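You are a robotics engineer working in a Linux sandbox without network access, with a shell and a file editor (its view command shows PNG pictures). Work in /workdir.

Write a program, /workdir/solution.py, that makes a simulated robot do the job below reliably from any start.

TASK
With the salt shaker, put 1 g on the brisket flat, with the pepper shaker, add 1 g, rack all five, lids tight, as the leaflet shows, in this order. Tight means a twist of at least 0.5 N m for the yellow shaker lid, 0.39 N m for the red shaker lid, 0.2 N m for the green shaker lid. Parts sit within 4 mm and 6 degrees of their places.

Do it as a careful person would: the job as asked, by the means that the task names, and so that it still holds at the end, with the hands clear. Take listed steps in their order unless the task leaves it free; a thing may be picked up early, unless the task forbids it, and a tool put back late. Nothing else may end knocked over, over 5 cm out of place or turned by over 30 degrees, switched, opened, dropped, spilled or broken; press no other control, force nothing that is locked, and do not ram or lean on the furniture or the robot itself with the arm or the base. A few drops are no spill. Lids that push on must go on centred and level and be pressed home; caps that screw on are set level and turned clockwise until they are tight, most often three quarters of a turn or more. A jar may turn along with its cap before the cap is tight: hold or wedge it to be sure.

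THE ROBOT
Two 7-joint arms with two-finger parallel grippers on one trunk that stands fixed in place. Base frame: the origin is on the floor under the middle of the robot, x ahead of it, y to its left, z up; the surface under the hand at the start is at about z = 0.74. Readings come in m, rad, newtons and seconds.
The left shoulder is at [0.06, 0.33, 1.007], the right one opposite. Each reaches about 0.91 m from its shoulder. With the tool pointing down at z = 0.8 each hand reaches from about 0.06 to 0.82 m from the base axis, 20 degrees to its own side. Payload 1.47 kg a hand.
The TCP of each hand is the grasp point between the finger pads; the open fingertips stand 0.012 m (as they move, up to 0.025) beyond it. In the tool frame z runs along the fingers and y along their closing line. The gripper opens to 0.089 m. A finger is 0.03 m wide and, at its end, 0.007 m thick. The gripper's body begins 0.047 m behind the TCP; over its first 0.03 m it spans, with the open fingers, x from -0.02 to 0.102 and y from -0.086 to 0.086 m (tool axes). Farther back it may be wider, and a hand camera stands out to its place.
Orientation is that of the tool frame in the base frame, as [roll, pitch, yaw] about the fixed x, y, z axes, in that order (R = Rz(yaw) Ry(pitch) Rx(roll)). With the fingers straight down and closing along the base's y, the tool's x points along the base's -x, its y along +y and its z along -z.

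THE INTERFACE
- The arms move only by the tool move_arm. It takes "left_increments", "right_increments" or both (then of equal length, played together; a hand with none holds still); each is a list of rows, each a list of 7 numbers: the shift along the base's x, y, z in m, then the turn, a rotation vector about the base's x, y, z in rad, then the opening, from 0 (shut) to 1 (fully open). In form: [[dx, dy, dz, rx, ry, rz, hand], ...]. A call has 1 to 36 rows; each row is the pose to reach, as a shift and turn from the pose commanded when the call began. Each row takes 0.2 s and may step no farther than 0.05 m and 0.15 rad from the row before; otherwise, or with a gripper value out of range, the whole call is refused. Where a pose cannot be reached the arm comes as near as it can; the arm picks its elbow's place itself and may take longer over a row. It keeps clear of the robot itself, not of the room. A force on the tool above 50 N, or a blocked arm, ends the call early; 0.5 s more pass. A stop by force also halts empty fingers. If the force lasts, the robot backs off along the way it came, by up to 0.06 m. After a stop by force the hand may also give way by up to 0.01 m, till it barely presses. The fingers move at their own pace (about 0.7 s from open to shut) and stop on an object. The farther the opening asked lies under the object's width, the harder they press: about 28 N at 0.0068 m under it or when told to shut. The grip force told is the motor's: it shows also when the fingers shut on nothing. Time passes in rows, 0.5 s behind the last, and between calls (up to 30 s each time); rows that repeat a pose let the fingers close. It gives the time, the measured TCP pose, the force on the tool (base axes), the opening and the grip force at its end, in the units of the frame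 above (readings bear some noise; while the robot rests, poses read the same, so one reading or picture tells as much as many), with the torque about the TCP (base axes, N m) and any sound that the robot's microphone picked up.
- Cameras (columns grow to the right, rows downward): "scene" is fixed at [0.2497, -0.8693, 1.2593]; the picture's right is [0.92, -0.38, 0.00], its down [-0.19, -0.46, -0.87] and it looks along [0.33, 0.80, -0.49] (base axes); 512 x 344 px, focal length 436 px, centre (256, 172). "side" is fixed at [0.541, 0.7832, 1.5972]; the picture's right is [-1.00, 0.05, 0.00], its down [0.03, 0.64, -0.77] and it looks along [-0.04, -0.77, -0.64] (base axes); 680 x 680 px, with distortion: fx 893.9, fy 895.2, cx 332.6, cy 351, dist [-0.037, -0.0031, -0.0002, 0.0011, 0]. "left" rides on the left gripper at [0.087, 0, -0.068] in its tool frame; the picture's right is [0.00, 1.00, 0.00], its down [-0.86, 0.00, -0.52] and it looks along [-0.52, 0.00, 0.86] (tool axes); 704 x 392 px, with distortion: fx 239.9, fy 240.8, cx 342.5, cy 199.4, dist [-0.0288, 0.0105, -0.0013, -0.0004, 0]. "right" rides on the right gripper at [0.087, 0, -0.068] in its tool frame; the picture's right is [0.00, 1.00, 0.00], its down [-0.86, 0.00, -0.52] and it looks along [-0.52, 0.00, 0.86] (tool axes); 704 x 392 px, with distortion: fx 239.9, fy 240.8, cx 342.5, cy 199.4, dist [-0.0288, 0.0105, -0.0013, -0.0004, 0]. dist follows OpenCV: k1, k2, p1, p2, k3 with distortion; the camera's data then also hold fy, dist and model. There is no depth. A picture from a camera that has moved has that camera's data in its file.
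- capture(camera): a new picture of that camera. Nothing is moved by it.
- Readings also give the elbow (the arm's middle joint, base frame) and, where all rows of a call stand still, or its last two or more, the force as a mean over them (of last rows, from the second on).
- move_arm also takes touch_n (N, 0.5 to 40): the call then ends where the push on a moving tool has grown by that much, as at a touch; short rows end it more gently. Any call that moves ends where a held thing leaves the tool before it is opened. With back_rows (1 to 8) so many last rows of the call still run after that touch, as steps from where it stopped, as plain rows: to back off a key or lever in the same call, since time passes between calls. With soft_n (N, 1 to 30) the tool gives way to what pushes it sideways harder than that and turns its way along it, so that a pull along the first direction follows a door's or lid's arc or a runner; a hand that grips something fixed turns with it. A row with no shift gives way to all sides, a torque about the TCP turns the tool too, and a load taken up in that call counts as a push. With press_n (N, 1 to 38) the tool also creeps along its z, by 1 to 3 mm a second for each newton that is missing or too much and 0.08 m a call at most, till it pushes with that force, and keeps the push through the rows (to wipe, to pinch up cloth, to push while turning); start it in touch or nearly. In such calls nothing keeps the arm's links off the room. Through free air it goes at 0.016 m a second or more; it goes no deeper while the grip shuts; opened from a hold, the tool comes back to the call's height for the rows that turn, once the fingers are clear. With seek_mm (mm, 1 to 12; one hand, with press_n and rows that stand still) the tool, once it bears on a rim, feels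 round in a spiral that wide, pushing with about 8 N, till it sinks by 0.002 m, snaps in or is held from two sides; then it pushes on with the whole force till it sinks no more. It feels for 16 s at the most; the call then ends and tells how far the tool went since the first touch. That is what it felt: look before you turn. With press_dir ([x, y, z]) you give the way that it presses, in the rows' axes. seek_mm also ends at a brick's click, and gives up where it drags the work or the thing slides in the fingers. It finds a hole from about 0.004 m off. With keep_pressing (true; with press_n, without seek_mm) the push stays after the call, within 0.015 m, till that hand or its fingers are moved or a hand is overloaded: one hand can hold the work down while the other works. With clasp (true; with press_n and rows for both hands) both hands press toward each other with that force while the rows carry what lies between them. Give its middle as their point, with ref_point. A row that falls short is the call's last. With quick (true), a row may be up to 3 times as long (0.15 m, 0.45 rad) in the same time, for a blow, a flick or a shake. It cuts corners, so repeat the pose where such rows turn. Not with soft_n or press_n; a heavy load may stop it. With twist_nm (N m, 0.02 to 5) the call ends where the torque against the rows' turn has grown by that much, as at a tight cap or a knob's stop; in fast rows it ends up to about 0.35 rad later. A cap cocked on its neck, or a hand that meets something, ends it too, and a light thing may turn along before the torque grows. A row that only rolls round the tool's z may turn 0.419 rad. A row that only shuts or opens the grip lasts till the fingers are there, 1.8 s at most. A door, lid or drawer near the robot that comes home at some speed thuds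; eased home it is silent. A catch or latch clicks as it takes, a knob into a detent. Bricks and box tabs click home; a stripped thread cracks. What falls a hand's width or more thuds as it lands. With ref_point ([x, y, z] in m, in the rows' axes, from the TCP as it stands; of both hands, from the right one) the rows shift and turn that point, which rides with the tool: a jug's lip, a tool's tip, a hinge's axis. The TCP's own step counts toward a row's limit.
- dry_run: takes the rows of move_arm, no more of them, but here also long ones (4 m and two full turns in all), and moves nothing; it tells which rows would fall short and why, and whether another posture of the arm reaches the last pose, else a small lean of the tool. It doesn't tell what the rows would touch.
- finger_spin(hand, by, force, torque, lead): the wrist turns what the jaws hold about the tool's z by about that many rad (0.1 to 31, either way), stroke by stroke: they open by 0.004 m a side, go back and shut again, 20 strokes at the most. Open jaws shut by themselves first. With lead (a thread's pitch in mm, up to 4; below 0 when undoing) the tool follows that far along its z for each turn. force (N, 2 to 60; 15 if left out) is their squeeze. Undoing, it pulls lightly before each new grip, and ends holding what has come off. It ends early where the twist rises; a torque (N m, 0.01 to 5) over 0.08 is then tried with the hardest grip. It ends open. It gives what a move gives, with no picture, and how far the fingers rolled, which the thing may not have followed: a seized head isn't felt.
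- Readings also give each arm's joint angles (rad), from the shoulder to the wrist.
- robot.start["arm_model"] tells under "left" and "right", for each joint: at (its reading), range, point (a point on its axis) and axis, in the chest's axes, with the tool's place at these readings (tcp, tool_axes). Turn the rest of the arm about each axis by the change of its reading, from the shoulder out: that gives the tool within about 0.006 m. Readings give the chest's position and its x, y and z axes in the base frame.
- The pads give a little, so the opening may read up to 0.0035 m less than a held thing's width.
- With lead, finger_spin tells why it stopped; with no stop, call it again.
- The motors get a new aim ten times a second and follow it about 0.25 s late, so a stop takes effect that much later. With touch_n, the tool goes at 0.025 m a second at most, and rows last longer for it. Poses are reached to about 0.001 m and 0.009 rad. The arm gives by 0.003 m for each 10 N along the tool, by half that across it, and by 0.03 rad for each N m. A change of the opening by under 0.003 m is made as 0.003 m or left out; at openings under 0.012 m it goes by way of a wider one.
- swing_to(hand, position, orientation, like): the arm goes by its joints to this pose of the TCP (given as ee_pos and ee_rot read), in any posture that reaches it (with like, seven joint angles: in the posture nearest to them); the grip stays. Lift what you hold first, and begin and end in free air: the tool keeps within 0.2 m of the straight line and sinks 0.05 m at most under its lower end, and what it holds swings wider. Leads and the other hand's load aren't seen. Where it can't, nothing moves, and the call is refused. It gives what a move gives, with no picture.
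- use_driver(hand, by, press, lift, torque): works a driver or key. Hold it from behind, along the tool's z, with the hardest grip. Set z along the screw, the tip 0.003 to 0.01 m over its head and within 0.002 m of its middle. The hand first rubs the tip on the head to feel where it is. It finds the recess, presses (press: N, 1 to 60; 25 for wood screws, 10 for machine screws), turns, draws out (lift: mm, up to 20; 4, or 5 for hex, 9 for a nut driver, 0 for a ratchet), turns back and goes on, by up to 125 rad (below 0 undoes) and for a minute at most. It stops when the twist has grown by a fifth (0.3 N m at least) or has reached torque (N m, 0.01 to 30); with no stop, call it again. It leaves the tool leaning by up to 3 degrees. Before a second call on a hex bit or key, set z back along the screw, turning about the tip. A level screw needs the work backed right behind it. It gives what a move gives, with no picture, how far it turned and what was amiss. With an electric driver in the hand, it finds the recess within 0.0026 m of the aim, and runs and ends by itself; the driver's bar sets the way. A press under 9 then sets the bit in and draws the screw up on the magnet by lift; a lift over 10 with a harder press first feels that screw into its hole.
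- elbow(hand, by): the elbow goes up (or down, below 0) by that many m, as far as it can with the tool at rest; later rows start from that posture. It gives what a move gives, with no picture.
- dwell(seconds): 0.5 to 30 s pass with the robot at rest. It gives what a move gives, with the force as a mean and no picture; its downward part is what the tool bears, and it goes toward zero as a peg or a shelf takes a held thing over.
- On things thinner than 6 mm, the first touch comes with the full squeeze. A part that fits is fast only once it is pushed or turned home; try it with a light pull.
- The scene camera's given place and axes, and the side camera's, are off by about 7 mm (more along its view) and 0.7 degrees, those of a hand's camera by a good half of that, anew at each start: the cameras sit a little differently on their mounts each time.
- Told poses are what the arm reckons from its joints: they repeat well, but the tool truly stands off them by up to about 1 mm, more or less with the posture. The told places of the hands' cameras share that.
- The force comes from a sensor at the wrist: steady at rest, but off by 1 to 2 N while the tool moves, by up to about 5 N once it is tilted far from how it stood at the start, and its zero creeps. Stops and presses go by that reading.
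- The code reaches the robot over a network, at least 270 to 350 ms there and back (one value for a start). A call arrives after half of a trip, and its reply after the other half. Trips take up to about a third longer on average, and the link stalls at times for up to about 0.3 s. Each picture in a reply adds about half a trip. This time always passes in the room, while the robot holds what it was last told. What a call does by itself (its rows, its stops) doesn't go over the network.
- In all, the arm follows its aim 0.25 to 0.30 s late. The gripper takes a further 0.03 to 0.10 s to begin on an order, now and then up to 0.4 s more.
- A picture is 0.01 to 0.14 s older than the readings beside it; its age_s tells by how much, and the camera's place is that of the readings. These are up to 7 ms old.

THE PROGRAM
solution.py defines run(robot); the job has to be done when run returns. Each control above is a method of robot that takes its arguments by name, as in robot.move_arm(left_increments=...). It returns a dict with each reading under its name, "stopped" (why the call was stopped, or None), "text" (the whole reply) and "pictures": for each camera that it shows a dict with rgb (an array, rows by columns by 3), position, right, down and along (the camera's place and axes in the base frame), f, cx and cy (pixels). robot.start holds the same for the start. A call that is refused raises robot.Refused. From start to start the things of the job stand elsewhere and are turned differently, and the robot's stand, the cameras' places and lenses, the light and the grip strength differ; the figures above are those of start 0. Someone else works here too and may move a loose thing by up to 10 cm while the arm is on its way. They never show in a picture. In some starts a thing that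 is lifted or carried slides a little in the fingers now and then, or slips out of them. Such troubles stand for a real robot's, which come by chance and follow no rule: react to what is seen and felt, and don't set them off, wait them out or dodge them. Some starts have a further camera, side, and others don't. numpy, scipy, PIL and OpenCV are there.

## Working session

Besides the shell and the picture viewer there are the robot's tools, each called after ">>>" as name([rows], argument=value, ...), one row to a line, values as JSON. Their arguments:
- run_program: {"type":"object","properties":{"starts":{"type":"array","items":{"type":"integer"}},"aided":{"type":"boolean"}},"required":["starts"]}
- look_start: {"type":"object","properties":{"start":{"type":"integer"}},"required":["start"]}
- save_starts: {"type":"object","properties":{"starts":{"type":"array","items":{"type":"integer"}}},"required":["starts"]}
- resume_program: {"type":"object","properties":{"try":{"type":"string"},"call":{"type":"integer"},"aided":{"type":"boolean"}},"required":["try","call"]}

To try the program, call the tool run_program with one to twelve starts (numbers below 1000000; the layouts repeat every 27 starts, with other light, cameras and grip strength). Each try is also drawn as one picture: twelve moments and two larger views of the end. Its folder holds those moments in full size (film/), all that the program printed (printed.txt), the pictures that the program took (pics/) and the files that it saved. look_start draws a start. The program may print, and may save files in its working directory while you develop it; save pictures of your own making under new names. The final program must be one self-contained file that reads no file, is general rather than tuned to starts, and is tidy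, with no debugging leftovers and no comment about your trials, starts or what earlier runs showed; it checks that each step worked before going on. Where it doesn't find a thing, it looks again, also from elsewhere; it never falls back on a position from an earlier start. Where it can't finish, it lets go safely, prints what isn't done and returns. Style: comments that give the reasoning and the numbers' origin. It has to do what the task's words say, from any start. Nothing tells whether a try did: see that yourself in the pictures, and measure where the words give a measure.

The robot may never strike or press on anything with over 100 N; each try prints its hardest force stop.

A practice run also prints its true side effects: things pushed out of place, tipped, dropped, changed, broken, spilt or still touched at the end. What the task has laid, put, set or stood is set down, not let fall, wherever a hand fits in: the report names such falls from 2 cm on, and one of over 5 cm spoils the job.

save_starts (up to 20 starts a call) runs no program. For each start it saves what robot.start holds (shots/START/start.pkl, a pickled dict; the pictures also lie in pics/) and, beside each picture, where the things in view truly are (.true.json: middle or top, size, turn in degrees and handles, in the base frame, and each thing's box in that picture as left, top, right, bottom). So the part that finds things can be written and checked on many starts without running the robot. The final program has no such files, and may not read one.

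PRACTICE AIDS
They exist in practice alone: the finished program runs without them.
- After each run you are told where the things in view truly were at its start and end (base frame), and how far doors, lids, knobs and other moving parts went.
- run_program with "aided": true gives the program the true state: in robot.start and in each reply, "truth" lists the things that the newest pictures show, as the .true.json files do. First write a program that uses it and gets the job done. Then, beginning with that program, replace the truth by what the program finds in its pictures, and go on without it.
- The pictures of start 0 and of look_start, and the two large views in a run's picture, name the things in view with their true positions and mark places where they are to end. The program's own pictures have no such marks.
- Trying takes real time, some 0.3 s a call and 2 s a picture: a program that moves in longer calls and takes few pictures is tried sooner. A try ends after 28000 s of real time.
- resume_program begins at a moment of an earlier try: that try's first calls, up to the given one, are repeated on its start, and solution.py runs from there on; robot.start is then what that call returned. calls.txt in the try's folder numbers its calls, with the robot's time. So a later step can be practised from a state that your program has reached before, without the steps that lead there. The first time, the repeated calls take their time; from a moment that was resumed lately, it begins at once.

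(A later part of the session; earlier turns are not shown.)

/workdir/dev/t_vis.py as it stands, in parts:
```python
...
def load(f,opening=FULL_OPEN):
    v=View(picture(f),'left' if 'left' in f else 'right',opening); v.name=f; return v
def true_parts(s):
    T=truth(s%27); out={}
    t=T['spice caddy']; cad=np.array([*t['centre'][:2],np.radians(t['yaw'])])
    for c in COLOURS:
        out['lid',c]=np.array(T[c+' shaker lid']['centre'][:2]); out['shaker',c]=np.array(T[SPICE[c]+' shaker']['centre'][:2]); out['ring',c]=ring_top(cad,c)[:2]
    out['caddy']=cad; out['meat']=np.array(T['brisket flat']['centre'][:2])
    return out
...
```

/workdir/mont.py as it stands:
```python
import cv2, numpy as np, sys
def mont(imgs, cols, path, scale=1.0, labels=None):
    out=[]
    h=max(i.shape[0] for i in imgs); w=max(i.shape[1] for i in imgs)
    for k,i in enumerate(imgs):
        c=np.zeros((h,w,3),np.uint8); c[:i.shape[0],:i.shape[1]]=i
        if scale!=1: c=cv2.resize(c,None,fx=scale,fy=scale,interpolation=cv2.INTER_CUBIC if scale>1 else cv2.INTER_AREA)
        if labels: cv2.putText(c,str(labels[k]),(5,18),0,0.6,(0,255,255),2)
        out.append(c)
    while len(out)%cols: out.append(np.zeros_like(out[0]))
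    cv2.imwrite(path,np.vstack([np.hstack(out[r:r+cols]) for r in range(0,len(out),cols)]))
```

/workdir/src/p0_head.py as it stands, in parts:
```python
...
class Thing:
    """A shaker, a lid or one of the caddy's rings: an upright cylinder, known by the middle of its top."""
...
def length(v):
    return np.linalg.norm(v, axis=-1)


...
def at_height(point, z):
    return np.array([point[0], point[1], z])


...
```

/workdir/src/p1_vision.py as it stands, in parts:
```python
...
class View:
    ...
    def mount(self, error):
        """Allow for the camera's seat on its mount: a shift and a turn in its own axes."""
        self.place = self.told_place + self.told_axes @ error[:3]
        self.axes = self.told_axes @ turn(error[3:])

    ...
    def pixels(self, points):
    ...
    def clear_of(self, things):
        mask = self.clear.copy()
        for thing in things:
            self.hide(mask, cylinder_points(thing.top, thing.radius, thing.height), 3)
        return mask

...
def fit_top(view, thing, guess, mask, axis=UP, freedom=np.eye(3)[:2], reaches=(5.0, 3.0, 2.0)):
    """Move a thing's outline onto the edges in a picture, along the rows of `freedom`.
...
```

```bash
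cd /workdir; cat src/p1_vision.py; cat dev/t_vis.py
```

```text
# ---------------------------------------------------------------- pictures

# Each picture is balanced so that the bench takes this colour; that removes the
# camera's cast and exposure.
WOOD = np.array([175.0, 130.0, 82.0])
# Channel mixes that are high on a thing and low on wood and on the caddy.  They are
# linear, so blur does not shift their edges.
MIX = {"red": (1.0, -1.0, 0.0), "green": (-1.0, 1.0, 0.0), "yellow": (0.0, 1.0, -1.0),
       "white": (-0.65, 0.0, 1.0), "black": (-0.7, 0.0, 0.0), "light": (0.3, 0.3, 0.3)}


def shade_of(rgb):
    """Name of each balanced colour: one of COLOURS, "wood", or "" for the rest."""
    r, g, b = np.moveaxis(np.asarray(rgb, float) + 1.0, -1, 0)
    grey = (b > 0.72 * r) & (b < 1.6 * r) & (g < 1.25 * r)
    return np.select([(g > 1.2 * r) & (g > 1.2 * b), (g < 0.55 * r) & (r > 45),
                      (b < 0.45 * g) & (g > 0.68 * r) & (r > 55), grey & (r < 95), grey, woody(r, g, b)],
                     ["green", "red", "yellow", "black", "white", "wood"], "")


def woody(r, g, b):
    return (r > 60) & (g > 0.64 * r) & (g < 0.86 * r) & (b > 0.48 * g) & (b < 0.82 * g)


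class View:
    """One picture of a hand camera, with the geometry to go between pixels and space."""

    def __init__(self, picture, hand, opening, usual_gains=None):
        self.hand = hand
        self.told_place = np.array(picture["position"], float)
        self.told_axes = Rotation.from_matrix(
            np.column_stack([picture[k] for k in ("right", "down", "along")])).as_matrix()
        self.tool_axes = self.told_axes @ CAMERA_AXES.T
        self.tcp = self.told_place - self.tool_axes @ CAMERA_IN_TOOL
        self.focal = np.array([picture["f"], picture.get("fy", picture["f"])])
        self.middle = np.array([picture["cx"], picture["cy"]])
        self.dist = np.array(picture.get("dist", np.zeros(5)), float)
        self.mount(np.zeros(6))
        raw = picture["rgb"].astype(np.float32)
        self.clear = np.zeros(raw.shape[:2], np.uint8)
        self.clear[3:-12, 3:-3] = 1  # the palm shows along the lower border
        for (low, high), side in product(finger_boxes(opening)[:4], (1, -1)):
            self.hide(self.clear, self.tcp + box_points(low, high, 1.0) * (1, side, 1) @ self.tool_axes.T, 8)
        self.gains = self._wood_gains(raw, usual_gains)
        self.rgb = raw * np.float32(self.gains)

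    def mount(self, error):
        """Allow for the camera's seat on its mount: a shift and a turn in its own axes."""
        self.place = self.told_place + self.told_axes @ error[:3]
        self.axes = self.told_axes @ turn(error[3:])

    def _wood_gains(self, raw, usual):
        sample = raw[::4, ::4][self.clear[::4, ::4] > 0] + 1.0
        r, g, b = sample.T
        brown = (r > 70) & (r < 250) & (g > 0.58 * r) & (g < 0.92 * r) & (b > 0.42 * g) & (b < 0.80 * g)
        if brown.mean() < 0.12 and usual is not None:
            return usual
        return WOOD / np.median(sample[brown] if brown.any() else sample, axis=0)

    def pixels(self, points):
        local = (points - self.place) @ self.axes
        depth = np.maximum(local[..., 2], 1e-3)
        x, y = local[..., 0] / depth, local[..., 1] / depth
        k1, k2, p1, p2, k3 = self.dist
        r2 = np.minimum(x * x + y * y, 4.0)
        radial = 1 + r2 * (k1 + r2 * (k2 + r2 * k3))
        bent = np.stack([x * radial + 2 * p1 * x * y + p2 * (r2 + 2 * x * x),
                         y * radial + p1 * (r2 + 2 * y * y) + 2 * p2 * x * y], -1)
        return np.clip(bent * self.focal + self.middle, -9999, 9999)

    def on_plane(self, pixel, z):
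        """Where the ray of a pixel meets the level plane at height z."""
        matrix = np.array([[self.focal[0], 0, self.middle[0]], [0, self.focal[1], self.middle[1]], [0, 0, 1]])
        x, y = cv2.undistortPoints(np.array([[pixel]], float), matrix, self.dist)[0, 0]
        ray = self.axes @ (x, y, 1.0)
        return self.place + ray * (z - self.place[2]) / ray[2]

    def hide(self, mask, points, border):
        """Strike a convex body, and a border of so many pixels, from a mask."""
        if np.min((points - self.place) @ self.axes[:, 2]) > 0.005:
            hull = cv2.convexHull(self.pixels(points).astype(np.int32))
            cv2.fillConvexPoly(mask, hull, 0)
            cv2.polylines(mask, [hull], True, 0, 2 * border)

    def clear_of(self, things):
        mask = self.clear.copy()
        for thing in things:
            self.hide(mask, cylinder_points(thing.top, thing.radius, thing.height), 3)
        return mask

    @staticmethod
    def sample(image, pixels):
        """Values of an image at a row or grid of pixels; 0 outside the picture."""
        grid = np.float32(pixels if pixels.ndim == 3 else pixels[None])
        values = cv2.remap(image, grid[..., 0], grid[..., 1], cv2.INTER_LINEAR)
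        return values if pixels.ndim == 3 else values[0]

    def colours(self, points, mask):
        """Balanced colours at those of the points that the mask leaves in view."""
        pixels = self.pixels(points)
        return self.sample(self.rgb, pixels)[self.sample(mask, pixels) > 0]

    def edges(self, points, outward, axis, mixes, reach):
        """Look across an outline, `reach` pixels to both sides, for where its colour ends.

        Gives the edge pixels, the outline's normals, and which points had an edge.
        """
        start = self.pixels(points)
        normal = unit((self.pixels(points + 1e-3 * np.cross(axis, outward)) - start)[:, ::-1] * (1, -1))
        normal *= np.sign(np.sum(normal * (self.pixels(points + 1e-3 * outward) - start), 1))[:, None]
        steps = np.arange(-reach - 2.0, reach + 2.01, 0.25)
        profile = np.sum(self.sample(self.rgb, start[:, None] + steps[:, None] * normal[:, None])
                         * mixes[:, None], -1)
        fall = -4 * ndimage.gaussian_filter1d(profile, 3.0, axis=1, order=1, mode="nearest")[:, 7:-7]
        steps = steps[7:-7]
        best = np.clip(np.argmax(fall * np.exp(-0.25 * (steps / reach) ** 2), 1), 1, len(steps) - 2)
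        before, peak, after = (fall[np.arange(len(best)), best + k] for k in (-1, 0, 1))
        bend = np.minimum(before - 2 * peak + after, -1e-6)
        offset = steps[best] + 0.25 * np.clip(0.5 * (before - after) / bend, -2, 2)
        # 2.5 grey levels a pixel is above the wood's grain and the camera's noise.
        return start + offset[:, None] * normal, normal, (peak > 2.5) & (np.abs(offset) < reach)


def outline_of(view, thing, top, axis):
    """The edges of a thing that show cleanly: offsets from its top, their outward sense, their mixes."""
    outward = spokes(48, axis)
    offsets = thing.face_radius * outward
    mixes = np.tile(MIX["white" if thing.kind == "shaker" else thing.colour], (len(outward), 1))
    near = outward @ (view.place - top) > thing.radius
    keep = np.ones(len(outward), bool)
    if thing.kind == "ring":
        # No wall shows outside the rim's far half, nor inside its near half.
        offsets[near] -= RING_WALL * outward[near]
        outward[near] *= -1
    elif thing.kind == "lid" and thing.colour == "black":
        offsets[near] -= thing.height * axis  # top and wall look alike, so take the foot
    elif thing.kind == "lid":
        mixes[near] = MIX["light"]  # the wall is darker than the top, once it is wide enough to show
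        keep = ~near | (length(view.pixels(top + offsets - thing.height * axis) - view.pixels(top + offsets)) * np.abs(
            outward @ unit(view.place - top - axis * ((view.place - top) @ axis))) > 2.5)
    return offsets[keep], outward[keep], mixes[keep]


def fit_top(view, thing, guess, mask, axis=UP, freedom=np.eye(3)[:2], reaches=(5.0, 3.0, 2.0)):
    """Move a thing's outline onto the edges in a picture, along the rows of `freedom`.

    Gives its top, the share of the visible outline that lies on an edge, and the visible share.
    """
    top = np.array(guess, float)
    for reach in reaches:
        offsets, outward, mixes = outline_of(view, thing, top, axis)
        edge, normal, found = view.edges(top + offsets, outward, axis, mixes, reach)
        visible = view.sample(mask, view.pixels(top + offsets)) > 0
        found &= visible
        if found.sum() < 8:
            return top, 0.0, visible.mean()

        def misfit(middle):
            return np.sum((view.pixels(middle + offsets) - edge) * normal, 1)[found]

        # Reweighted least squares in mm: stray edges lose their say as the tolerance narrows.
        error, step = misfit(top), np.zeros(len(freedom))
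        slope = np.column_stack([misfit(top + 1e-3 * way) - error for way in freedom])
        for tolerance in reach / np.array([1.5, 2.5, 3.5, 4.5]):
            weight = 1 / (1 + ((error + slope @ step) / tolerance) ** 2) ** 2
            step = -np.linalg.solve(slope.T @ (slope * weight[:, None]) + 0.02 * np.eye(len(step)),
                                    slope.T @ (error * weight))
        top = top + 1e-3 * step @ freedom
    # An edge counts within a pixel or 0.6 mm, whichever is more.
    tolerance = max(1.0, 0.0006 * view.focal[0] / length(top - view.place))
    return top, np.sum(np.abs(misfit(top)) < tolerance) / visible.sum(), visible.mean()


DISC = np.concatenate([spokes(int(6 + 40 * k)) * k for k in np.linspace(0.1, 0.85, 7)])


def face_fits(view, thing, top, mask):
    """Is there the plain coloured face of a lid, the rim of a ring, or a pale sieve with its holes?"""
    if thing.kind == "ring":
        rim = view.colours(top + (thing.radius - RING_WALL / 2) * spokes(36), mask)
        floor = view.colours(top + 0.6 * thing.radius * DISC, mask)
        if len(rim) < 12 or len(floor) < 30:
            return False
        return (np.mean(shade_of(rim) == thing.colour) > 0.5
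                and np.median(rim @ MIX[thing.colour]) > np.percentile(floor @ MIX[thing.colour], 25) + 6)
    colours = view.colours(top + thing.face_radius * DISC, mask)
    if len(colours) < 60:
        return False
    bright = colours.mean(1)
    if thing.kind == "lid":
        # A sheen changes slowly across a lid; a sieve's holes make sudden dark spots.
        rough = np.percentile(np.abs(np.diff(bright)), 85) / (np.median(bright) + 60)
        return np.mean(shade_of(colours) == thing.colour) > 0.8 and rough < 0.07
    # A tin's sieve is bare metal and may mirror the dark hand.
    plate = shade_of(np.median(colours[bright >= np.median(bright)], axis=0))
    return plate in ("white", "black") and np.percentile(np.abs(np.diff(bright)), 85) > 0.09 * np.median(bright)


class Grid:
    """A level raster over the bench."""

    def __init__(self, step):
        self.low, self.step = np.array([0.24, -0.70]), step
        axes = [np.arange(a, b, step) for a, b in zip(self.low, (1.06, 0.56))]
        self.xy = np.stack(np.meshgrid(*axes, indexing="ij"), -1)

    def at(self, z):
        return np.dstack([self.xy, np.full(self.xy.shape[:2], z)])

    def cells(self, points):
        index = np.rint((points[..., :2] - self.low) / self.step).astype(int)
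        index = np.clip(index, 0, np.array(self.xy.shape[:2]) - 1)
        return index[..., 0], index[..., 1]


FINE = Grid(0.0025)


def round_spots(image, radius, count):
    """Places in a top view where a patch of high values ends in a circle of this radius."""
    gx, gy = np.gradient(cv2.GaussianBlur(image, (0, 0), 0.7))
    size = np.hypot(gx, gy) + 4.0
    half = int(radius / FINE.step) + 3
    dx, dy = np.mgrid[-half:half + 1, -half:half + 1].astype(np.float32)
    distance = np.hypot(dx, dy) + 1e-6
    band = np.exp(-0.5 * (distance - radius / FINE.step) ** 2)
    band /= band.sum() * distance
    score = -cv2.filter2D(gx / size, -1, band * dx) - cv2.filter2D(gy / size, -1, band * dy)
    peaks = np.argwhere((score == cv2.dilate(score, np.ones((9, 9), np.uint8))) & (score > 0.2))
    return FINE.xy[tuple(peaks[np.argsort(-score[tuple(peaks.T)])[:count]].T)]


@dataclass(eq=False)
class Sighting:
    view: View
    pixel: np.ndarray
    height: float
    weight: float

    @property
    def top(self):
        return self.view.on_plane(self.pixel, self.height)


def sighting_at(view, thing, guess, mask, reaches=(5.0, 3.0, 2.0)):
    """The thing near this place, if both its outline and its face are there."""
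    top, match, visible = fit_top(view, thing, guess, mask, reaches=reaches)
    if match > 0.68 and visible > 0.6 and face_fits(view, thing, top, mask):
        return Sighting(view, view.pixels(top), top[2], match * visible)
    return None


def sightings(view, wanted):
    """Search a whole picture.  `wanted` maps a key to (thing, height of its top); so does the answer."""
    top_views = {z: view.sample(view.rgb, view.pixels(FINE.at(z))) for z in {z for _, z in wanted.values()}}
    found = {}
    for key, (thing, z) in wanted.items():
        sieve = thing.kind == "shaker"
        image = top_views[z] @ np.float32(MIX["white" if sieve else thing.colour])
        guesses = [at_height(xy, z) for xy in round_spots(image, thing.face_radius, 10 if sieve else 5)]
        seen = [sighting_at(view, thing, guess, view.clear) for guess in guesses
                if thing.kind == "ring" or face_fits(view, thing, guess, view.clear)]
        found[key] = [sighting for sighting in seen if sighting]
    return found


def label_votes(view, shaker, mask):
    """How much of each colour a shaker's label shows to this camera, by COLOURS."""
    towards = (view.place - shaker.top) * LEVEL
    if length(towards) < 0.3 * (view.place[2] - shaker.top[2]):
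        return np.zeros(len(COLOURS))
    # All labels cover the band from 40 to 60 mm under the top.
    points = np.array([shaker.top + shaker.radius * way - depth * UP for way in spokes(36)
                       if way @ unit(towards) > 0.6 for depth in np.linspace(0.04, 0.06, 5)])
    shades = shade_of(view.colours(points, mask))
    return np.array([np.sum(shades == colour) for colour in COLOURS]) / len(points)


def meat_sighting(view):
    """Middle of the brisket's top, if the picture shows all of it."""
    pixels = view.pixels(FINE.at(MEAT_TOP - 0.005))
    r, g, b = np.moveaxis(cv2.GaussianBlur(view.sample(view.rgb, pixels), (0, 0), 1.5) + 1.0, -1, 0)
    shown = view.sample(view.clear, pixels) > 0
    # Meat is redder than the caddy and the wood, and duller than red plastic or paint.
    meaty = np.uint8(shown & (r > 1.5 * g) & (r < 3.0 * g) & (b > 0.8 * g) & (r > 55))
    disc = cv2.getStructuringElement(cv2.MORPH_ELLIPSE, (13, 13))
    meaty = cv2.morphologyEx(cv2.morphologyEx(meaty, cv2.MORPH_CLOSE, disc[3:-3, 3:-3]), cv2.MORPH_OPEN, disc)
    labels, count = ndimage.label(ndimage.binary_fill_holes(meaty))
    for blob in (labels == k for k in range(1, count + 1)):
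        # The flat is about 0.19 by 0.12 m with round corners.
        if 0.012 < blob.sum() * FINE.step ** 2 < 0.028:
            border = (cv2.dilate(np.uint8(blob), disc[4:-4, 4:-4]) > 0) & ~blob
            if shown[border].mean() > 0.85:
                return at_height(FINE.xy[blob].mean(0), MEAT_TOP)
    return None


import sys,json,glob,time,os
sys.path.insert(0,'/workdir'); os.chdir('/workdir')
for f in sorted(glob.glob('src/p*.py')): exec(compile(open(f).read(),f,'exec'))
from lay import truth
from mont import mont
np.set_printoptions(precision=4,suppress=True,linewidth=160)
def picture(f):
    d=json.load(open(f[:-4]+'.json')); d['rgb']=cv2.imread(f)[...,::-1].copy(); return d
def load(f,opening=FULL_OPEN):
    v=View(picture(f),'left' if 'left' in f else 'right',opening); v.name=f; return v
def true_parts(s):
    T=truth(s%27); out={}
    t=T['spice caddy']; cad=np.array([*t['centre'][:2],np.radians(t['yaw'])])
    for c in COLOURS:
        out['lid',c]=np.array(T[c+' shaker lid']['centre'][:2]); out['shaker',c]=np.array(T[SPICE[c]+' shaker']['centre'][:2]); out['ring',c]=ring_top(cad,c)[:2]
    out['caddy']=cad; out['meat']=np.array(T['brisket flat']['centre'][:2])
    return out
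if __name__=='__main__':
    W={(k,c):(Thing(k,c),RING_TOP if k=='ring' else BENCH+Thing(k,c).height) for k in SIZES for c in COLOURS if k!='shaker' or c in('green','black')}
    for s in (0,2,5,14):
        TP=true_parts(s)
        for f in sorted(glob.glob(f'runs/010_start{s}/pics/*t.png')):
            v=load(f); t0=time.time(); S=sightings(v,W); m=meat_sighting(v); dt=time.time()-t0
            out=[]
            for (kind,c),L in S.items():
              for sg in L:
                keys=[k for k in TP if k[0]==kind and (k[1]==c if kind!='shaker' else (k[1] in JARS)==(c in JARS))]
                k=min(keys,key=lambda k:length(TP[k]-sg.top[:2])); e=length(TP[k]-sg.top[:2])*1000
                out.append(f"{k[1][0]}{kind[0].upper()}"+(f'!{e:.0f}' if e>14 else '')+(f'/{sg.weight:.1f}' if sg.weight<0.85 else ''))
            print(s,f[-13:-4],f'{dt:.1f}s',' '.join(out),'| M',None if m is None else np.round((m[:2]-TP['meat'])*1000))
```

```bash
cd /workdir; cat dev/base.py; cat dev/lib5.py; cat dev/e6.py; nproc; free -g
```

```text
import numpy as np, pickle
from scipy.spatial.transform import Rotation as Ro
def rot(v): return Ro.from_rotvec(v).as_matrix()
def rotvec(R): return Ro.from_matrix(R).as_rotvec()
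def rod(a,t):
    K=np.array([[0,-a[2],a[1]],[a[2],0,-a[0]],[-a[1],a[0],0]])
    return np.eye(3)+np.sin(t)*K+(1-np.cos(t))*K@K
LOG=[]
def log(*a):
    if not LOG: LOG.append(open('log.txt','w'))
    print(*a,file=LOG[0],flush=True)
class Kin:
    def __init__(s,start,h):
        m=start['arm_model'][h]; c=np.array(start['chest position'])
        s.q0=np.array(m['at']); s.lim=np.array(m['range']); s.P=np.array(m['point'])+c
        s.A=np.array(m['axis']); s.A/=np.linalg.norm(s.A,axis=1)[:,None]
        s.tcp=np.array(m['tcp'])+c; s.R0=Ro.from_matrix(np.array(m['tool_axes']).T).as_matrix()
    def fk(s,q):
        R=np.eye(3); t=np.zeros(3); P=[];A=[]
        for i in range(7):
            P.append(R@s.P[i]+t); A.append(R@s.A[i])
            Ri=rod(s.A[i],q[i]-s.q0[i]); t=t+R@(s.P[i]-Ri@s.P[i]); R=R@Ri
        return R@s.tcp+t,R@s.R0,np.array(P),np.array(A)
    def ik(s,p,R,q,it=60,margin=0.03):
        q=np.array(q,float)
        for _ in range(it):
            pc,Rc,P,A=s.fk(q); e=np.r_[p-pc,0.3*rotvec(R@Rc.T)]
            n=np.linalg.norm(e)
            if n<2e-4: return q,n
            J=np.vstack([np.cross(A,pc-P).T,0.3*A.T])
            e=e*min(1,0.08/n)
            dq=J.T@np.linalg.solve(J@J.T+1e-4*np.eye(6),e)
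            q=np.clip(q+dq,s.lim[:,0]+margin,s.lim[:,1]-margin)
        return q,n
def down(yaw):
    "tool down, camera side (tool x) at azimuth yaw"
    x=np.array([np.cos(yaw),np.sin(yaw),0]); z=np.array([0,0,-1.]); return np.c_[x,np.cross(z,x),z]
def side(az,tilt,camup=True):
    z=np.array([np.cos(az)*np.cos(tilt),np.sin(az)*np.cos(tilt),-np.sin(tilt)])
    x=np.array([np.cos(az)*np.sin(tilt),np.sin(az)*np.sin(tilt),np.cos(tilt)])*(1 if camup else -1)
    return np.c_[x,np.cross(z,x),z]
class Bot:
    def __init__(s,robot):
        s.r=robot; s.last=robot.start; s.cmd={}; s.g={}
        s.kin={h:Kin(robot.start,h) for h in ('left','right')} if 'arm_model' in robot.start else None
        for h in ('left','right'):
            s.sync(h); w=s.last[h+'_gripper_width']; s.g[h]=0 if s.last[h+'_grip_force']>3 else min(1,w/0.0888)
    def pose(s,h): return np.array(s.last[h+'_ee_pos']),Ro.from_euler('xyz',s.last[h+'_ee_rot']).as_matrix()
    def q(s,h): return np.array(s.last[h+'_joint angles'])
    def sync(s,h): s.cmd[h]=s.pose(h)
    def show(s,h,tag=''):
        r=s.last
        extra=[l for l in r['text'].split('\n') if not l.startswith(('left_','right_','chest','time','truth')) and 'joints allow' not in l]
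        log(tag,h[0],'t',r['time'],'p',r[h+'_ee_pos'],'F',r.get(h+'_mean force',r[h+'_ft_force']),'M',r[h+'_moment'],'w',r[h+'_gripper_width'],r[h+'_grip_force'],('q',np.round(s.q(h),2).tolist()) if tag=='swing' else '',(r['stopped'] or '')[:90],[e[:200] for e in extra if not e.startswith('stopped')] or '')
    def rows(s,h,rows,tag='',**kw):
        p0,R0=s.cmd[h]
        inc=[[float(v) for v in (*(p-p0),*rotvec(R@R0.T),g)] for p,R,g in rows]
        s.last=s.r.move_arm(**{h+'_increments':inc},**kw)
        s.g[h]=rows[-1][2]
        if s.last['stopped'] or 'out of reach' in s.last['text'] or any(k in kw for k in('press_n','soft_n')): s.sync(h)
        else: s.cmd[h]=(np.array(rows[-1][0],float),rows[-1][1])
        s.show(h,tag); return s.last
    def go(s,h,p=None,R=None,g=None,step=0.04,rstep=0.14,hold=0,tag='',**kw):
        p0,R0=s.cmd[h]; p=p0 if p is None else np.array(p,float); R=R0 if R is None else R; g=s.g[h] if g is None else g
        d=p-p0; rv=rotvec(R@R0.T); n=int(max(np.linalg.norm(d)/step,np.linalg.norm(rv)/rstep))+1
        rows=[(p0+d*(i+1)/n,rot(rv*(i+1)/n)@R0,g) for i in range(n)]; rows+=rows[-1:]*hold
        for k in range(0,len(rows),36):
            r=s.rows(h,rows[k:k+36],tag,**kw)
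            if r['stopped']: break
        return r
    def by(s,h,d,**kw): return s.go(h,s.cmd[h][0]+np.array(d),**kw)
    def roll(s,h,a,rstep=0.3,dz=0,tag='',**kw):
        n=int(abs(a)/rstep)+1; p,R=s.cmd[h]
        k=int(abs(a)/3.0)+1
        for j in range(k):
            m=int(np.ceil(n/k)); p,R=s.cmd[h]
            r=s.rows(h,[(p+R[:,2]*dz/k*(i+1)/m,R@rot([0,0,a/k*(i+1)/m]),s.g[h]) for i in range(m)],tag,**kw)
            if r['stopped']: break
        return r
    def grip(s,h,w): return s.go(h,g=min(1,w/0.0888),tag='grip')
    def swing(s,h,p,R,like=None):
        kw={} if like is None else {'like':[float(v) for v in like]}
        s.last=s.r.swing_to(hand=h,position=[float(v) for v in p],orientation=[float(v) for v in Ro.from_matrix(R).as_euler('xyz')],**kw)
        s.cmd[h]=(np.array(p,float),R); s.show(h,'swing')
    def dwell(s,h,t): s.last=s.r.dwell(seconds=t); s.show(h,'dwell')
    def cap(s,c): 
        r=s.r.capture(camera=c); return r
def things(r):
    t=r['truth']
    return {x['name']:x for x in (t['things'] if isinstance(t,dict) else t)}
def weigh(b,h,p,n=4,t=12):
    "p: TCP with the tin standing"
    out=[]
    for k in range(n):
        b.go(h,p+[0,0,0.002],step=0.02,hold=4)
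        b.dwell(h,1); b.dwell(h,t); f1=b.last[h+'_mean force']
        b.grip(h,0.06); b.dwell(h,0.5); b.dwell(h,t); f0=b.last[h+'_mean force']
        print('weight',np.round(np.array(f0)-f1,2),f0,f1,flush=True)
        b.go(h,p); b.grip(h,0)
SH={'left':np.array([0.06,0.33]),'right':np.array([0.06,-0.33])}
def leaned(az,lean,roll=0):
    "tool pointing down and leaned outward along az; roll 0: camera on the outer/upper side"
    return side(az,np.pi/2-lean)@rot([0,0,roll])
def nat(b,h,p,R):
    d=p[:2]-SH[h]; s=1 if h=='right' else -1
    best=None
    for q7 in (0,-2,2):
        q,e=b.kin[h].ik(p,R,[s*np.arctan2(d[1],d[0]),0.2,0,1.6,0,1.0,q7],150)
        c=e*1000+abs(q[2])+abs(q[4])
        if best is None or c<best[0]: best=(c,q,e)
    return best[1],best[2]
def sw(b,h,p,R):
    p=np.array(p,float); q,e=nat(b,h,p,R); b.swing(h,p,R,q)

RING={'yellow':(-0.074,0.0355),'red':(0,0.0355),'green':(0.074,0.0355),'white':(-0.041,-0.0355),'black':(0.041,-0.0355)}
JAR={'yellow':'garlic shaker','red':'paprika shaker','green':'thyme shaker','white':'salt shaker','black':'pepper shaker'}
def ring(T,c):
    t=T['spice caddy']; a=np.radians(t['yaw']); u,v=RING[c]
    return np.array(t['centre'][:2])+[u*np.cos(a)-v*np.sin(a),u*np.sin(a)+v*np.cos(a)]
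def tell(b,*names):
    T=things(b.last)
    log('   T',[(n[:6],T[n]['centre'],T[n]['yaw'],T[n]['tilt'],T[n]['foot_top_z']) for n in names if n in T])
import time
T0=time.time()
r=np.radians
def weigh2(b,h,p,n):
    show=b.show; b.show=lambda *a:None; out=[]
    for k in range(n):
        b.go(h,p+[0,0,0.002],step=0.02,hold=2)
        b.dwell(h,1.5); f1=b.last[h+'_mean force']
        b.grip(h,0.06); b.dwell(h,1.5); f0=b.last[h+'_mean force']
        out.append(f0[2]-f1[2]); b.go(h,p); b.grip(h,0)
    b.show=show; log('weights',np.round(out,2).tolist(),'mean',round(np.mean(out),4),'se',round(np.std(out)/np.sqrt(n-1),4),'wall',int(time.time()-T0))
def season(b,T,name):
    h='right'; c=np.array(T[name]['centre']); br=np.array(T['brisket flat']['centre'])
    R=side(r(50),r(25)); p=np.array([c[0],c[1],0.79]); pre=p-0.08*R[:,2]+[0,0,0.1]
    q,e=b.kin[h].ik(pre,R,[0.5,0.2,0,2.3,1.2,0.5,0],200); b.swing(h,pre,R,q)
    b.go(h,p-0.08*R[:,2]); b.go(h,p,step=0.02); b.grip(h,0); b.cap(h)
    weigh2(b,h,p,14)
    b.by(h,[0,0,0.14]); b.cap(h)
    R2=side(0,r(10)); over=np.array([br[0]+0.05,br[1],0.92]); look=np.array([br[0]-0.13,br[1],0.90])
    def peek(): b.go(h,look,side(0,r(25))); b.cap(h); b.go(h,over,R2)
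    b.go(h,over,R2); peek()
    def shake(n):
        b.roll(h,np.pi if b.q(h)[6]<0 else -np.pi); p1,R1=b.cmd[h]; done=0
        while done<n and time.time()-T0<1500:
            k=min(8,n-done); b.rows(h,([(p1+[0,0,0.05],R1,0)]*2+[(p1,R1,0)]*2)*k,quick=True,tag='shake'); done+=k
            log('shakes',done,'wall',int(time.time()-T0))
        b.roll(h,-np.pi)
    shake(0); peek(); shake(2); peek(); shake(88); peek()
    b.go(h,p+[0,0,0.14],R); b.go(h,p+[0,0,0.01]); b.go(h,p-[0,0,0.005],step=0.003,touch_n=3); b.grip(h,0.06); b.go(h,p); b.grip(h,0)
    weigh2(b,h,p,14)
def about(b,h,piv,axis,a,rstep=0.14,shift=(0,0,0),tag='turn',**kw):
    p,R=b.cmd[h]; n=int(abs(a)/rstep)+1
    rows=[(piv+rot(axis*a*(i+1)/n)@(p-piv)+np.array(shift)*(i+1)/n,rot(axis*a*(i+1)/n)@R,b.g[h]) for i in range(n)]
    return b.rows(h,rows+rows[-1:]*kw.pop('hold',0),tag,**kw)
def state(b,c):
    T=things(b.last)
    try:
        j=T[JAR[c]]; l=T[c+' shaker lid']; k=T['spice caddy']
        log('      jar',j['centre'],j['yaw'],j['tilt'],'rel',(j['yaw']-l['yaw'])%360,'lid',l['centre'],l['tilt'],'caddy',k['centre'],k['yaw'],k['tilt'])
    except KeyError as e: log('      missing',e)
def rack(b,T,h,c,R,R2=None):
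    j=np.array(T[JAR[c]]['centre']); l=np.array(T[c+' shaker lid']['centre']); g=ring(T,c); R2=R if R2 is None else R2
    sw(b,h,[j[0],j[1],0.95],R); b.cap(h)
    b.go(h,[j[0],j[1],0.828],g=0.78,hold=2); b.grip(h,0)
    b.go(h,[j[0],j[1],0.97]); b.go(h,[g[0],g[1],0.97],R2);b.go(h,[g[0],g[1],0.875],hold=2); b.cap(h)
    b.go(h,[g[0],g[1],0.83],step=0.005,touch_n=4); state(b,c)
    if b.pose(h)[0][2]>0.853:
        b.go(h,hold=5,press_n=10,seek_mm=4); state(b,c)
        b.go(h,b.cmd[h][0]-[0,0,0.03],step=0.005,touch_n=4)
    b.grip(h,0.066); b.by(h,[0,0,0.12]); state(b,c); b.cap(h)
    j=np.array(things(b.last)[JAR[c]]['centre'])
    b.go(h,[l[0],l[1],0.92],R,g=0.78); b.cap(h)
    b.go(h,[l[0],l[1],0.78]); b.go(h,[l[0],l[1],0.75],step=0.004,touch_n=3); b.by(h,[0,0,0.004]); b.grip(h,0)
    dz=b.pose(h)[0][2]-0.74
    b.go(h,[l[0],l[1],0.93]); b.cap(h); b.go(h,[j[0],j[1],0.93],R2); b.go(h,[j[0],j[1],0.865+dz],hold=2); b.cap(h); state(b,c)
    b.go(h,[j[0],j[1],0.82+dz],step=0.003,touch_n=3); state(b,c)
    return j
DN=np.array([0,0,-1.])
def rundown(b,h,c,j,span,strokes):
    "strokes about the vertical, pressed by position"
    p0,R0=b.pose(h); piv=np.array([j[0],j[1],0.85]); z=p0[2]
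    about(b,h,piv,DN,-span/2,rstep=0.4 if span>2.5 else 0.14); base=b.cmd[h]
    for k in range(strokes):
        b.go(h,[base[0][0],base[0][1],z-0.005],hold=2,tag='press'); hit=False
        for part in range(2):
            rr=about(b,h,piv,DN,span/2,rstep=0.2 if span>2.5 else 0.14,shift=(0,0,-0.003*span/2/6.28),twist_nm=0.08,hold=0); state(b,c)
            if rr['stopped']: hit=True; break
        z=b.pose(h)[0][2]
        b.go(h,[b.cmd[h][0][0],b.cmd[h][0][1],z],tag='ease'); b.grip(h,0.06)
        a=rotvec(base[1]@b.cmd[h][1].T)@DN
        if a>0.3: a-=2*np.pi
        for part in range(2): about(b,h,piv,DN,a/2,rstep=0.4 if span>2.5 else 0.14)
        b.go(h,[base[0][0],base[0][1],z],base[1]); b.grip(h,0)
        if hit: break
    return z
def wedge(b,h,c,j,az,P,S,goal,n):
    foot=np.array([j[0],j[1],0.752]); d=np.array([np.cos(az),np.sin(az),0]); p,R=b.cmd[h]; turned=0; Z=-DN; t=np.cross(Z,d)
    b.go(h,hold=2); F0=np.array(b.last[h+'_mean force']); M0=np.array(b.last[h+'_moment'])
    show=b.show; b.show=lambda *a:None
    log('=== az',np.degrees(az),'P',P,'S',S,'closing az',np.degrees(np.arctan2(R[1,1],R[0,1])).round(),'M0',M0,F0)
    def rep(tag,ax):
        F=F0-np.array(b.last.get(h+'_mean force',b.last[h+'_ft_force'])); M=M0-np.array(b.last[h+'_moment']); T=things(b.last); J=T[JAR[c]]; L=T[c+' shaker lid']; K=T['spice caddy']
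        pm,Rm=b.pose(h); M=M+np.cross(-0.016*Rm[:,2],F)
        log(tag,'side %.1f cross %.1f P %.1f tq %.2f Mt %.2f Mc %.2f roll %.1f disp %.1f %.1f %.1f'%(F@d,F@t,-F[2],M@ax,M@t,M@d,np.degrees(rotvec(Rm@R.T)@ax),(pm-p)@d*1e3,(pm-p)@t*1e3,(pm-p)[2]*1e3),'jar',J['yaw'],J['tilt'],'rel',(J['yaw']-L['yaw'])%360,'cad',K['centre'][:2],K['yaw'],(b.last['stopped'] or '')[:60],'REACH' if 'out of reach' in b.last['text'] else '',[l for l in b.last['text'].split('\n') if 'heard' in l] or '')
        return F,M@ax
    def pose(deg,a,off):
        tilt=rot(t*r(deg)); Sp=rot(DN*a); pp=foot+Sp@(p-foot); piv=foot+0.02*d
        return piv+tilt@(pp-piv)-d*0.003*deg/13+off,tilt@Sp@R
    off=DN*P/1150; b.go(h,*pose(0,0,off),step=0.005,hold=1); F,_=rep('press',DN); deg=13
    off=off-F*(1,1,0)/1100; b.go(h,*pose(deg,0,off),step=0.005,rstep=0.06,hold=2); ax=rot(t*r(deg))@DN; F,tq=rep('tilt',ax)
    for k in range(n):
        want=S*d+P*DN; err=want-F; off=off+err/1300
        if err@d<1.5: turned+=0.06
        b.go(h,*pose(deg,turned,off),hold=2); F,tq=rep(f'{np.degrees(turned):.0f}',ax)
        if tq>goal or turned>1.0: break
    b.go(h,*pose(deg,turned-0.03,off-S*d/1100),rstep=0.05); rep('ease',ax)
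    b.go(h,*pose(0,turned-0.03,DN*P/1150),step=0.004,rstep=0.05,hold=2); rep('upright',DN)
    b.go(h,p,hold=1); rep('up',DN); b.grip(h,0.06); rep('open',DN)
    b.show=show; return p,R
def run(robot):
    b=Bot(robot); h='left'; j=np.array(things(robot.start)['paprika shaker']['centre']); p=b.cmd[h][0]; p=np.array([j[0],j[1],p[2]-0.001])
    b.grip(h,0.06); b.roll(h,2.0,rstep=0.4); b.go(h,p,hold=2); b.grip(h,0)
    p,R=wedge(b,h,'red',j,r(60),10,5,0.9,22)
    j=np.array(things(b.last)['paprika shaker']['centre'])
    b.go(h,[j[0],j[1],p[2]],R,hold=2); b.grip(h,0)
    wedge(b,h,'red',j,r(60),10,7.5,0.9,14)
2
               total        used        free      shared  buff/cache   available
Mem:               3           0           3           0           0           3
Swap:              0           0           0
```

View /workdir/start0/pics/000_side.png

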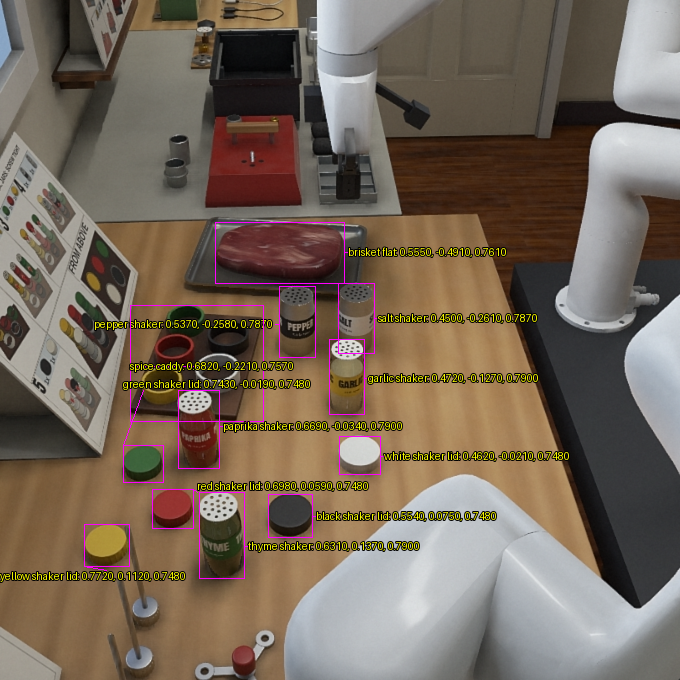

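```bash
cd /workdir; ls runs/010_start0/pics runs/015_start68/pics | grep png | tr '\n' ' '; cat vv.py; cat mont.py; cat dev/e1.py; python3 vv.py 010_start0 0.8 2 '*t.png'
```

```text
000_left.png 000_right.png 000_scene.png 000_side.png 004_left.png 006_left.png 008_left.png 011_left.png 014_left.png 018_right.png 020_right.png 022_right.png 025_right.png 028_right.png 000_left.png 000_right.png 000_scene.png 000_side.png 004_left.png 011_left.png 016_left.png 019_left.png 026_left.png 030_left.png 046_left.png 048_left.png 056_left.png 064_left.png 067_left.png 074_left.png 078_left.png 092_left.png import sys,glob
from mont import *
# usage: vv.py run scale cols names...
run=glob.glob(f'/workdir/runs/{sys.argv[1]}*')[0]; sc=float(sys.argv[2]); cols=int(sys.argv[3])
fs=[f for n in sys.argv[4:] for f in sorted(glob.glob(f'{run}/pics/{n}*.png'))]
mont([cv2.imread(f) for f in fs],cols,'/workdir/v/a.png',scale=sc,labels=[f.split('/')[-1][:-4] for f in fs])
import cv2, numpy as np, sys
def mont(imgs, cols, path, scale=1.0, labels=None):
    out=[]
    h=max(i.shape[0] for i in imgs); w=max(i.shape[1] for i in imgs)
    for k,i in enumerate(imgs):
        c=np.zeros((h,w,3),np.uint8); c[:i.shape[0],:i.shape[1]]=i
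        if scale!=1: c=cv2.resize(c,None,fx=scale,fy=scale,interpolation=cv2.INTER_CUBIC if scale>1 else cv2.INTER_AREA)
        if labels: cv2.putText(c,str(labels[k]),(5,18),0,0.6,(0,255,255),2)
        out.append(c)
    while len(out)%cols: out.append(np.zeros_like(out[0]))
    cv2.imwrite(path,np.vstack([np.hstack(out[r:r+cols]) for r in range(0,len(out),cols)]))
def run(robot):
    b=Bot(robot); h='right'; T=things(robot.start)
    c=np.array(T['salt shaker']['centre']); br=np.array(T['brisket flat']['centre'])
    R=side(np.radians(50),np.radians(25)); p=np.array([c[0],c[1],0.79])
    pre=p-0.08*R[:,2]+[0,0,0.1]
    q,e=b.kin[h].ik(pre,R,[0.5,0.2,0,2.3,1.2,0.5,0],200); print(q,e)
    b.swing(h,pre,R,q)
    b.go(h,p-0.08*R[:,2]); b.cap('right')
    b.go(h,p,step=0.02); b.grip(h,0); b.cap('right'); b.cap('scene')
    b.by(h,[0,0,0.14]); b.dwell(h,2)
    R2=side(np.radians(0),np.radians(10))
    b.go(h,[br[0],br[1],0.92],R2); b.cap('side')
    b.roll(h,np.pi if b.q(h)[6]<0 else -np.pi)
    b.dwell(h,3); r=b.cap('right'); b.cap('scene');b.cap('side')
    print(r['truth'])
    p,R=b.cmd[h]
    rows=[]
    for i in range(4): rows+=[(p+[0,0,0.05],R,0)]*2+[(p,R,0)]*2
    b.rows(h,rows,quick=True)
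    r=b.cap('right'); b.cap('scene');b.cap('side')
    print(r['truth'])Traceback (most recent call last):
  File "/workdir/vv.py", line 6, in <module>
    mont([cv2.imread(f) for f in fs],cols,'/workdir/v/a.png',scale=sc,labels=[f.split('/')[-1][:-4] for f in fs])
    ~~~~^^^^^^^^^^^^^^^^^^^^^^^^^^^^^^^^^^^^^^^^^^^^^^^^^^^^^^^^^^^^^^^^^^^^^^^^^^^^^^^^^^^^^^^^^^^^^^^^^^^^^^^^^
  File "/workdir/mont.py", line 4, in mont
    h=max(i.shape[0] for i in imgs); w=max(i.shape[1] for i in imgs)
ValueError: max() iterable argument is empty
```

```bash
cd /workdir; python3 vv.py 010_start0 0.8 2 '0*_left' '0*_right'; cat runs/010_start0/calls.txt | head -40
```

```text
1 3.8 s swing_to
2 7.7 s swing_to
3 8.0 s capture
4 10.6 s swing_to
5 10.9 s capture
6 12.6 s swing_to
7 12.9 s capture
8 16.7 s swing_to
9 17.0 s capture
10 21.7 s swing_to
11 22.0 s capture
12 25.2 s swing_to
13 26.7 s swing_to
14 27.0 s capture
15 28.7 s swing_to
16 29.0 s capture
17 30.8 s swing_to
18 31.1 s capture
19 34.2 s swing_to
20 34.5 s capture
21 39.2 s swing_to
22 39.6 s capture
```

View /workdir/v/a.png

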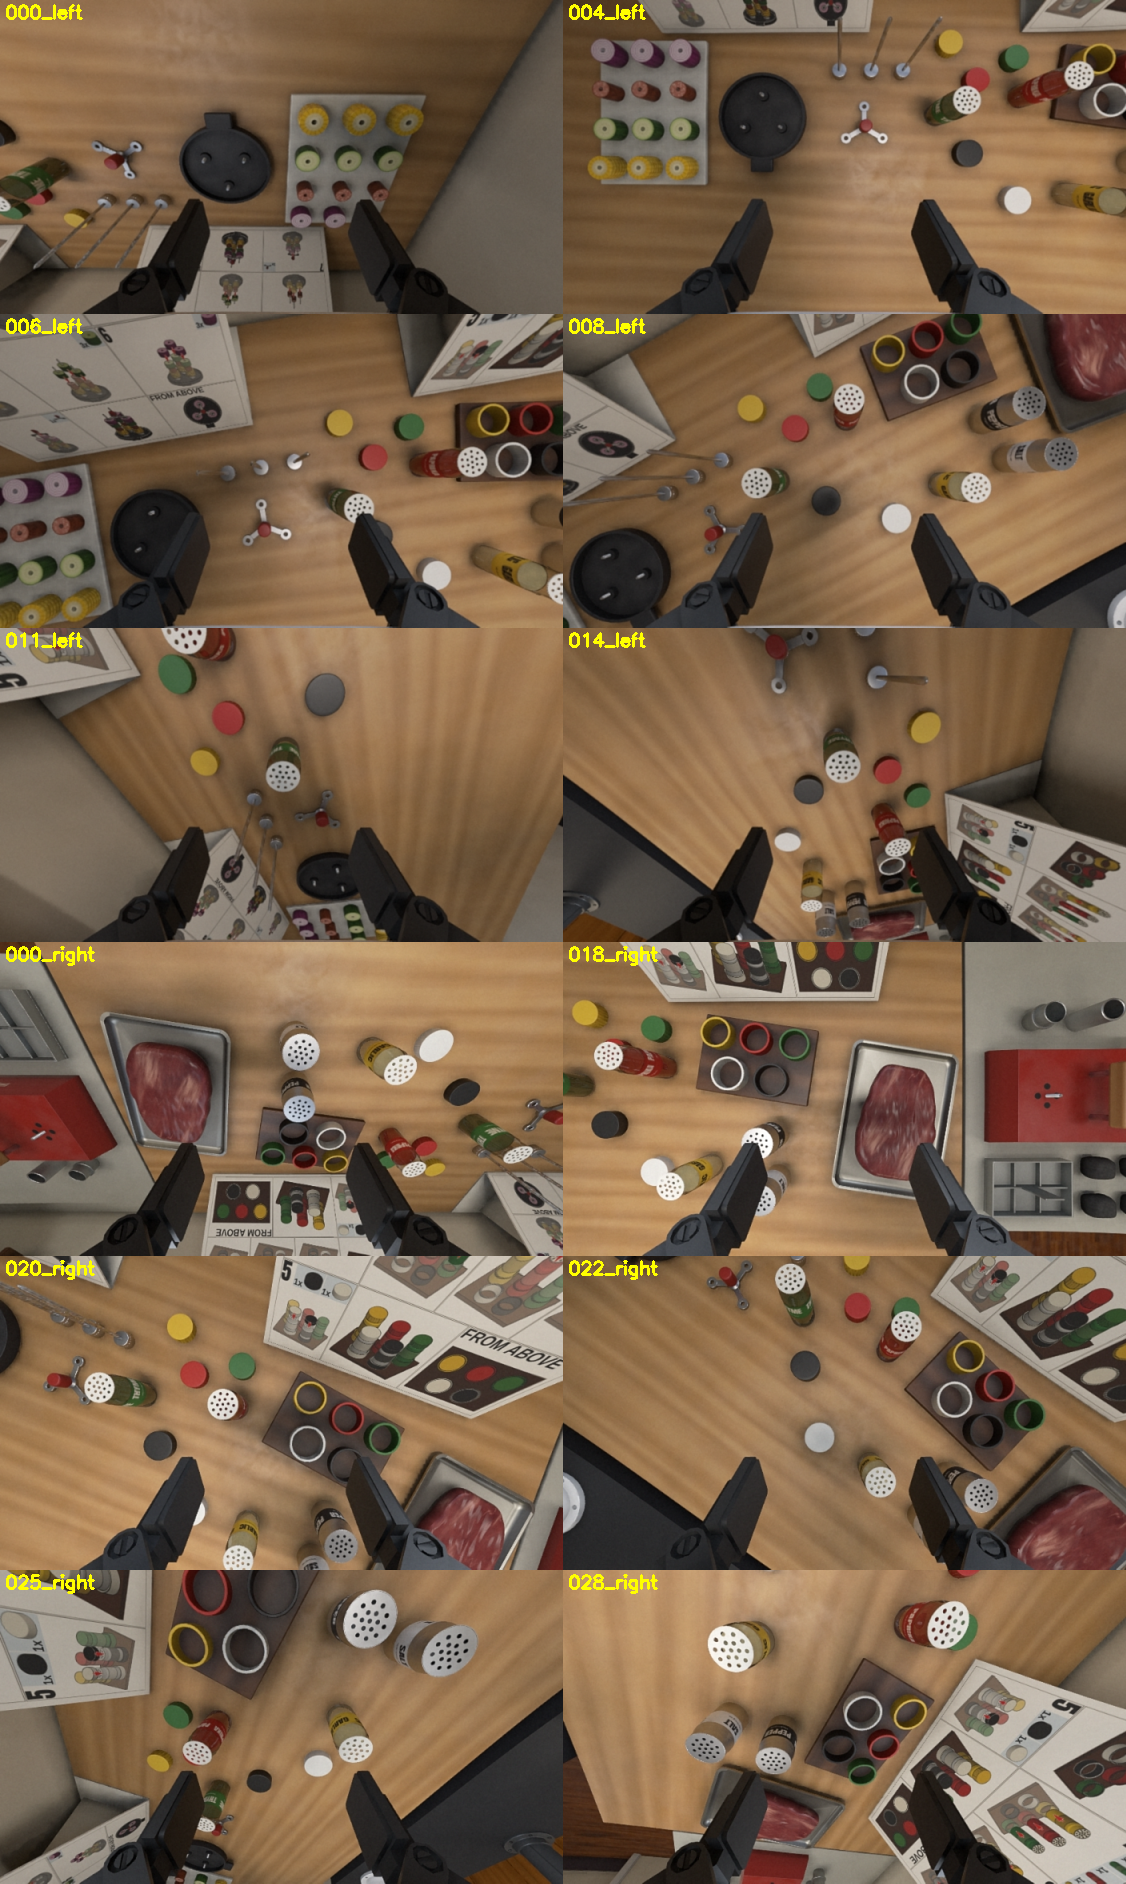

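```bash
cd /workdir; cat > dev/t_cal.py <<'EOF'
exec(open('/workdir/dev/t_vis.py').read().split("if __name__")[0])
import pickle
def parts(s):
    TP=true_parts(s); out=[]
    for k in SIZES:
        for c in COLOURS:
            t=Thing(k,c); t.top=at_height(TP[k,c],RING_TOP if k=='ring' else BENCH+t.height); out.append(t)
    return out
def calib(views,P):
    M={}
    for h in HANDS:
        V=[v for v in views if v.hand==h]; err=np.zeros(6)
        for reaches in ((8,5,3,2),(3,2),(2,2)):
            obs=[]
            for v in V:
                v.mount(err)
                for t in P:
                    m=v.clear_of([o for o in P if o is not t and o.kind=='shaker' and length(o.top-v.place)<length(t.top-v.place)])
                    top,match,vis=fit_top(v,t,t.top,m,reaches=reaches)
                    if match>0.7 and vis>0.7: obs.append((v,t,v.pixels(top)))
            def res(e):
                for v in V: v.mount(e)
                return np.concatenate([v.pixels(t.top)-px for v,t,px in obs])
            err=least_squares(res,err,loss='cauchy',f_scale=0.5,x_scale=0.005).x
        r=res(err); M[h]=err
        print(h,len(obs),'mm',err[:3]*1e3,'deg',err[3:]/DEG,'rms px',np.sqrt(np.mean(r**2)).round(2),np.median(np.abs(r)).round(2))
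    return M
if __name__=='__main__':
    out={}
    for s in (0,2,5,14):
        views=[load(f) for f in sorted(glob.glob(f'runs/010_start{s}/pics/*t.png'))]
        out[s]=calib(views,parts(s))
    pickle.dump(out,open('dev/mounts.pkl','wb'))
EOF
python3 dev/t_cal.py
```

```text
left 35 mm [-1.9577  0.3156 -4.7372] deg [ 0.4191 -0.1892 -0.2883] rms px 0.33 0.18
right 46 mm [ 1.0209 -0.4958 -0.5493] deg [ 0.3258 -0.1698 -0.2126] rms px 1.08 0.48
left 48 mm [ 4.0294 -5.7155 -6.4505] deg [ 0.0966 -0.2447  0.0221] rms px 0.58 0.33
right 48 mm [-2.3272  2.2574  5.08  ] deg [-0.1387  0.2133 -0.1017] rms px 0.62 0.35
left 52 mm [0.593  1.5448 3.1301] deg [ 0.0402 -0.4853 -0.5025] rms px 0.31 0.18
right 56 mm [ 4.557   1.1668 -3.1047] deg [ 0.485  -0.176   0.0586] rms px 0.78 0.41
left 51 mm [-3.1567  0.5798  1.9562] deg [-0.0477  0.0873  0.1433] rms px 0.57 0.33
right 50 mm [ 0.544  -0.5225 -2.2096] deg [-0.0145  0.3878 -0.3469] rms px 1.09 0.69
```

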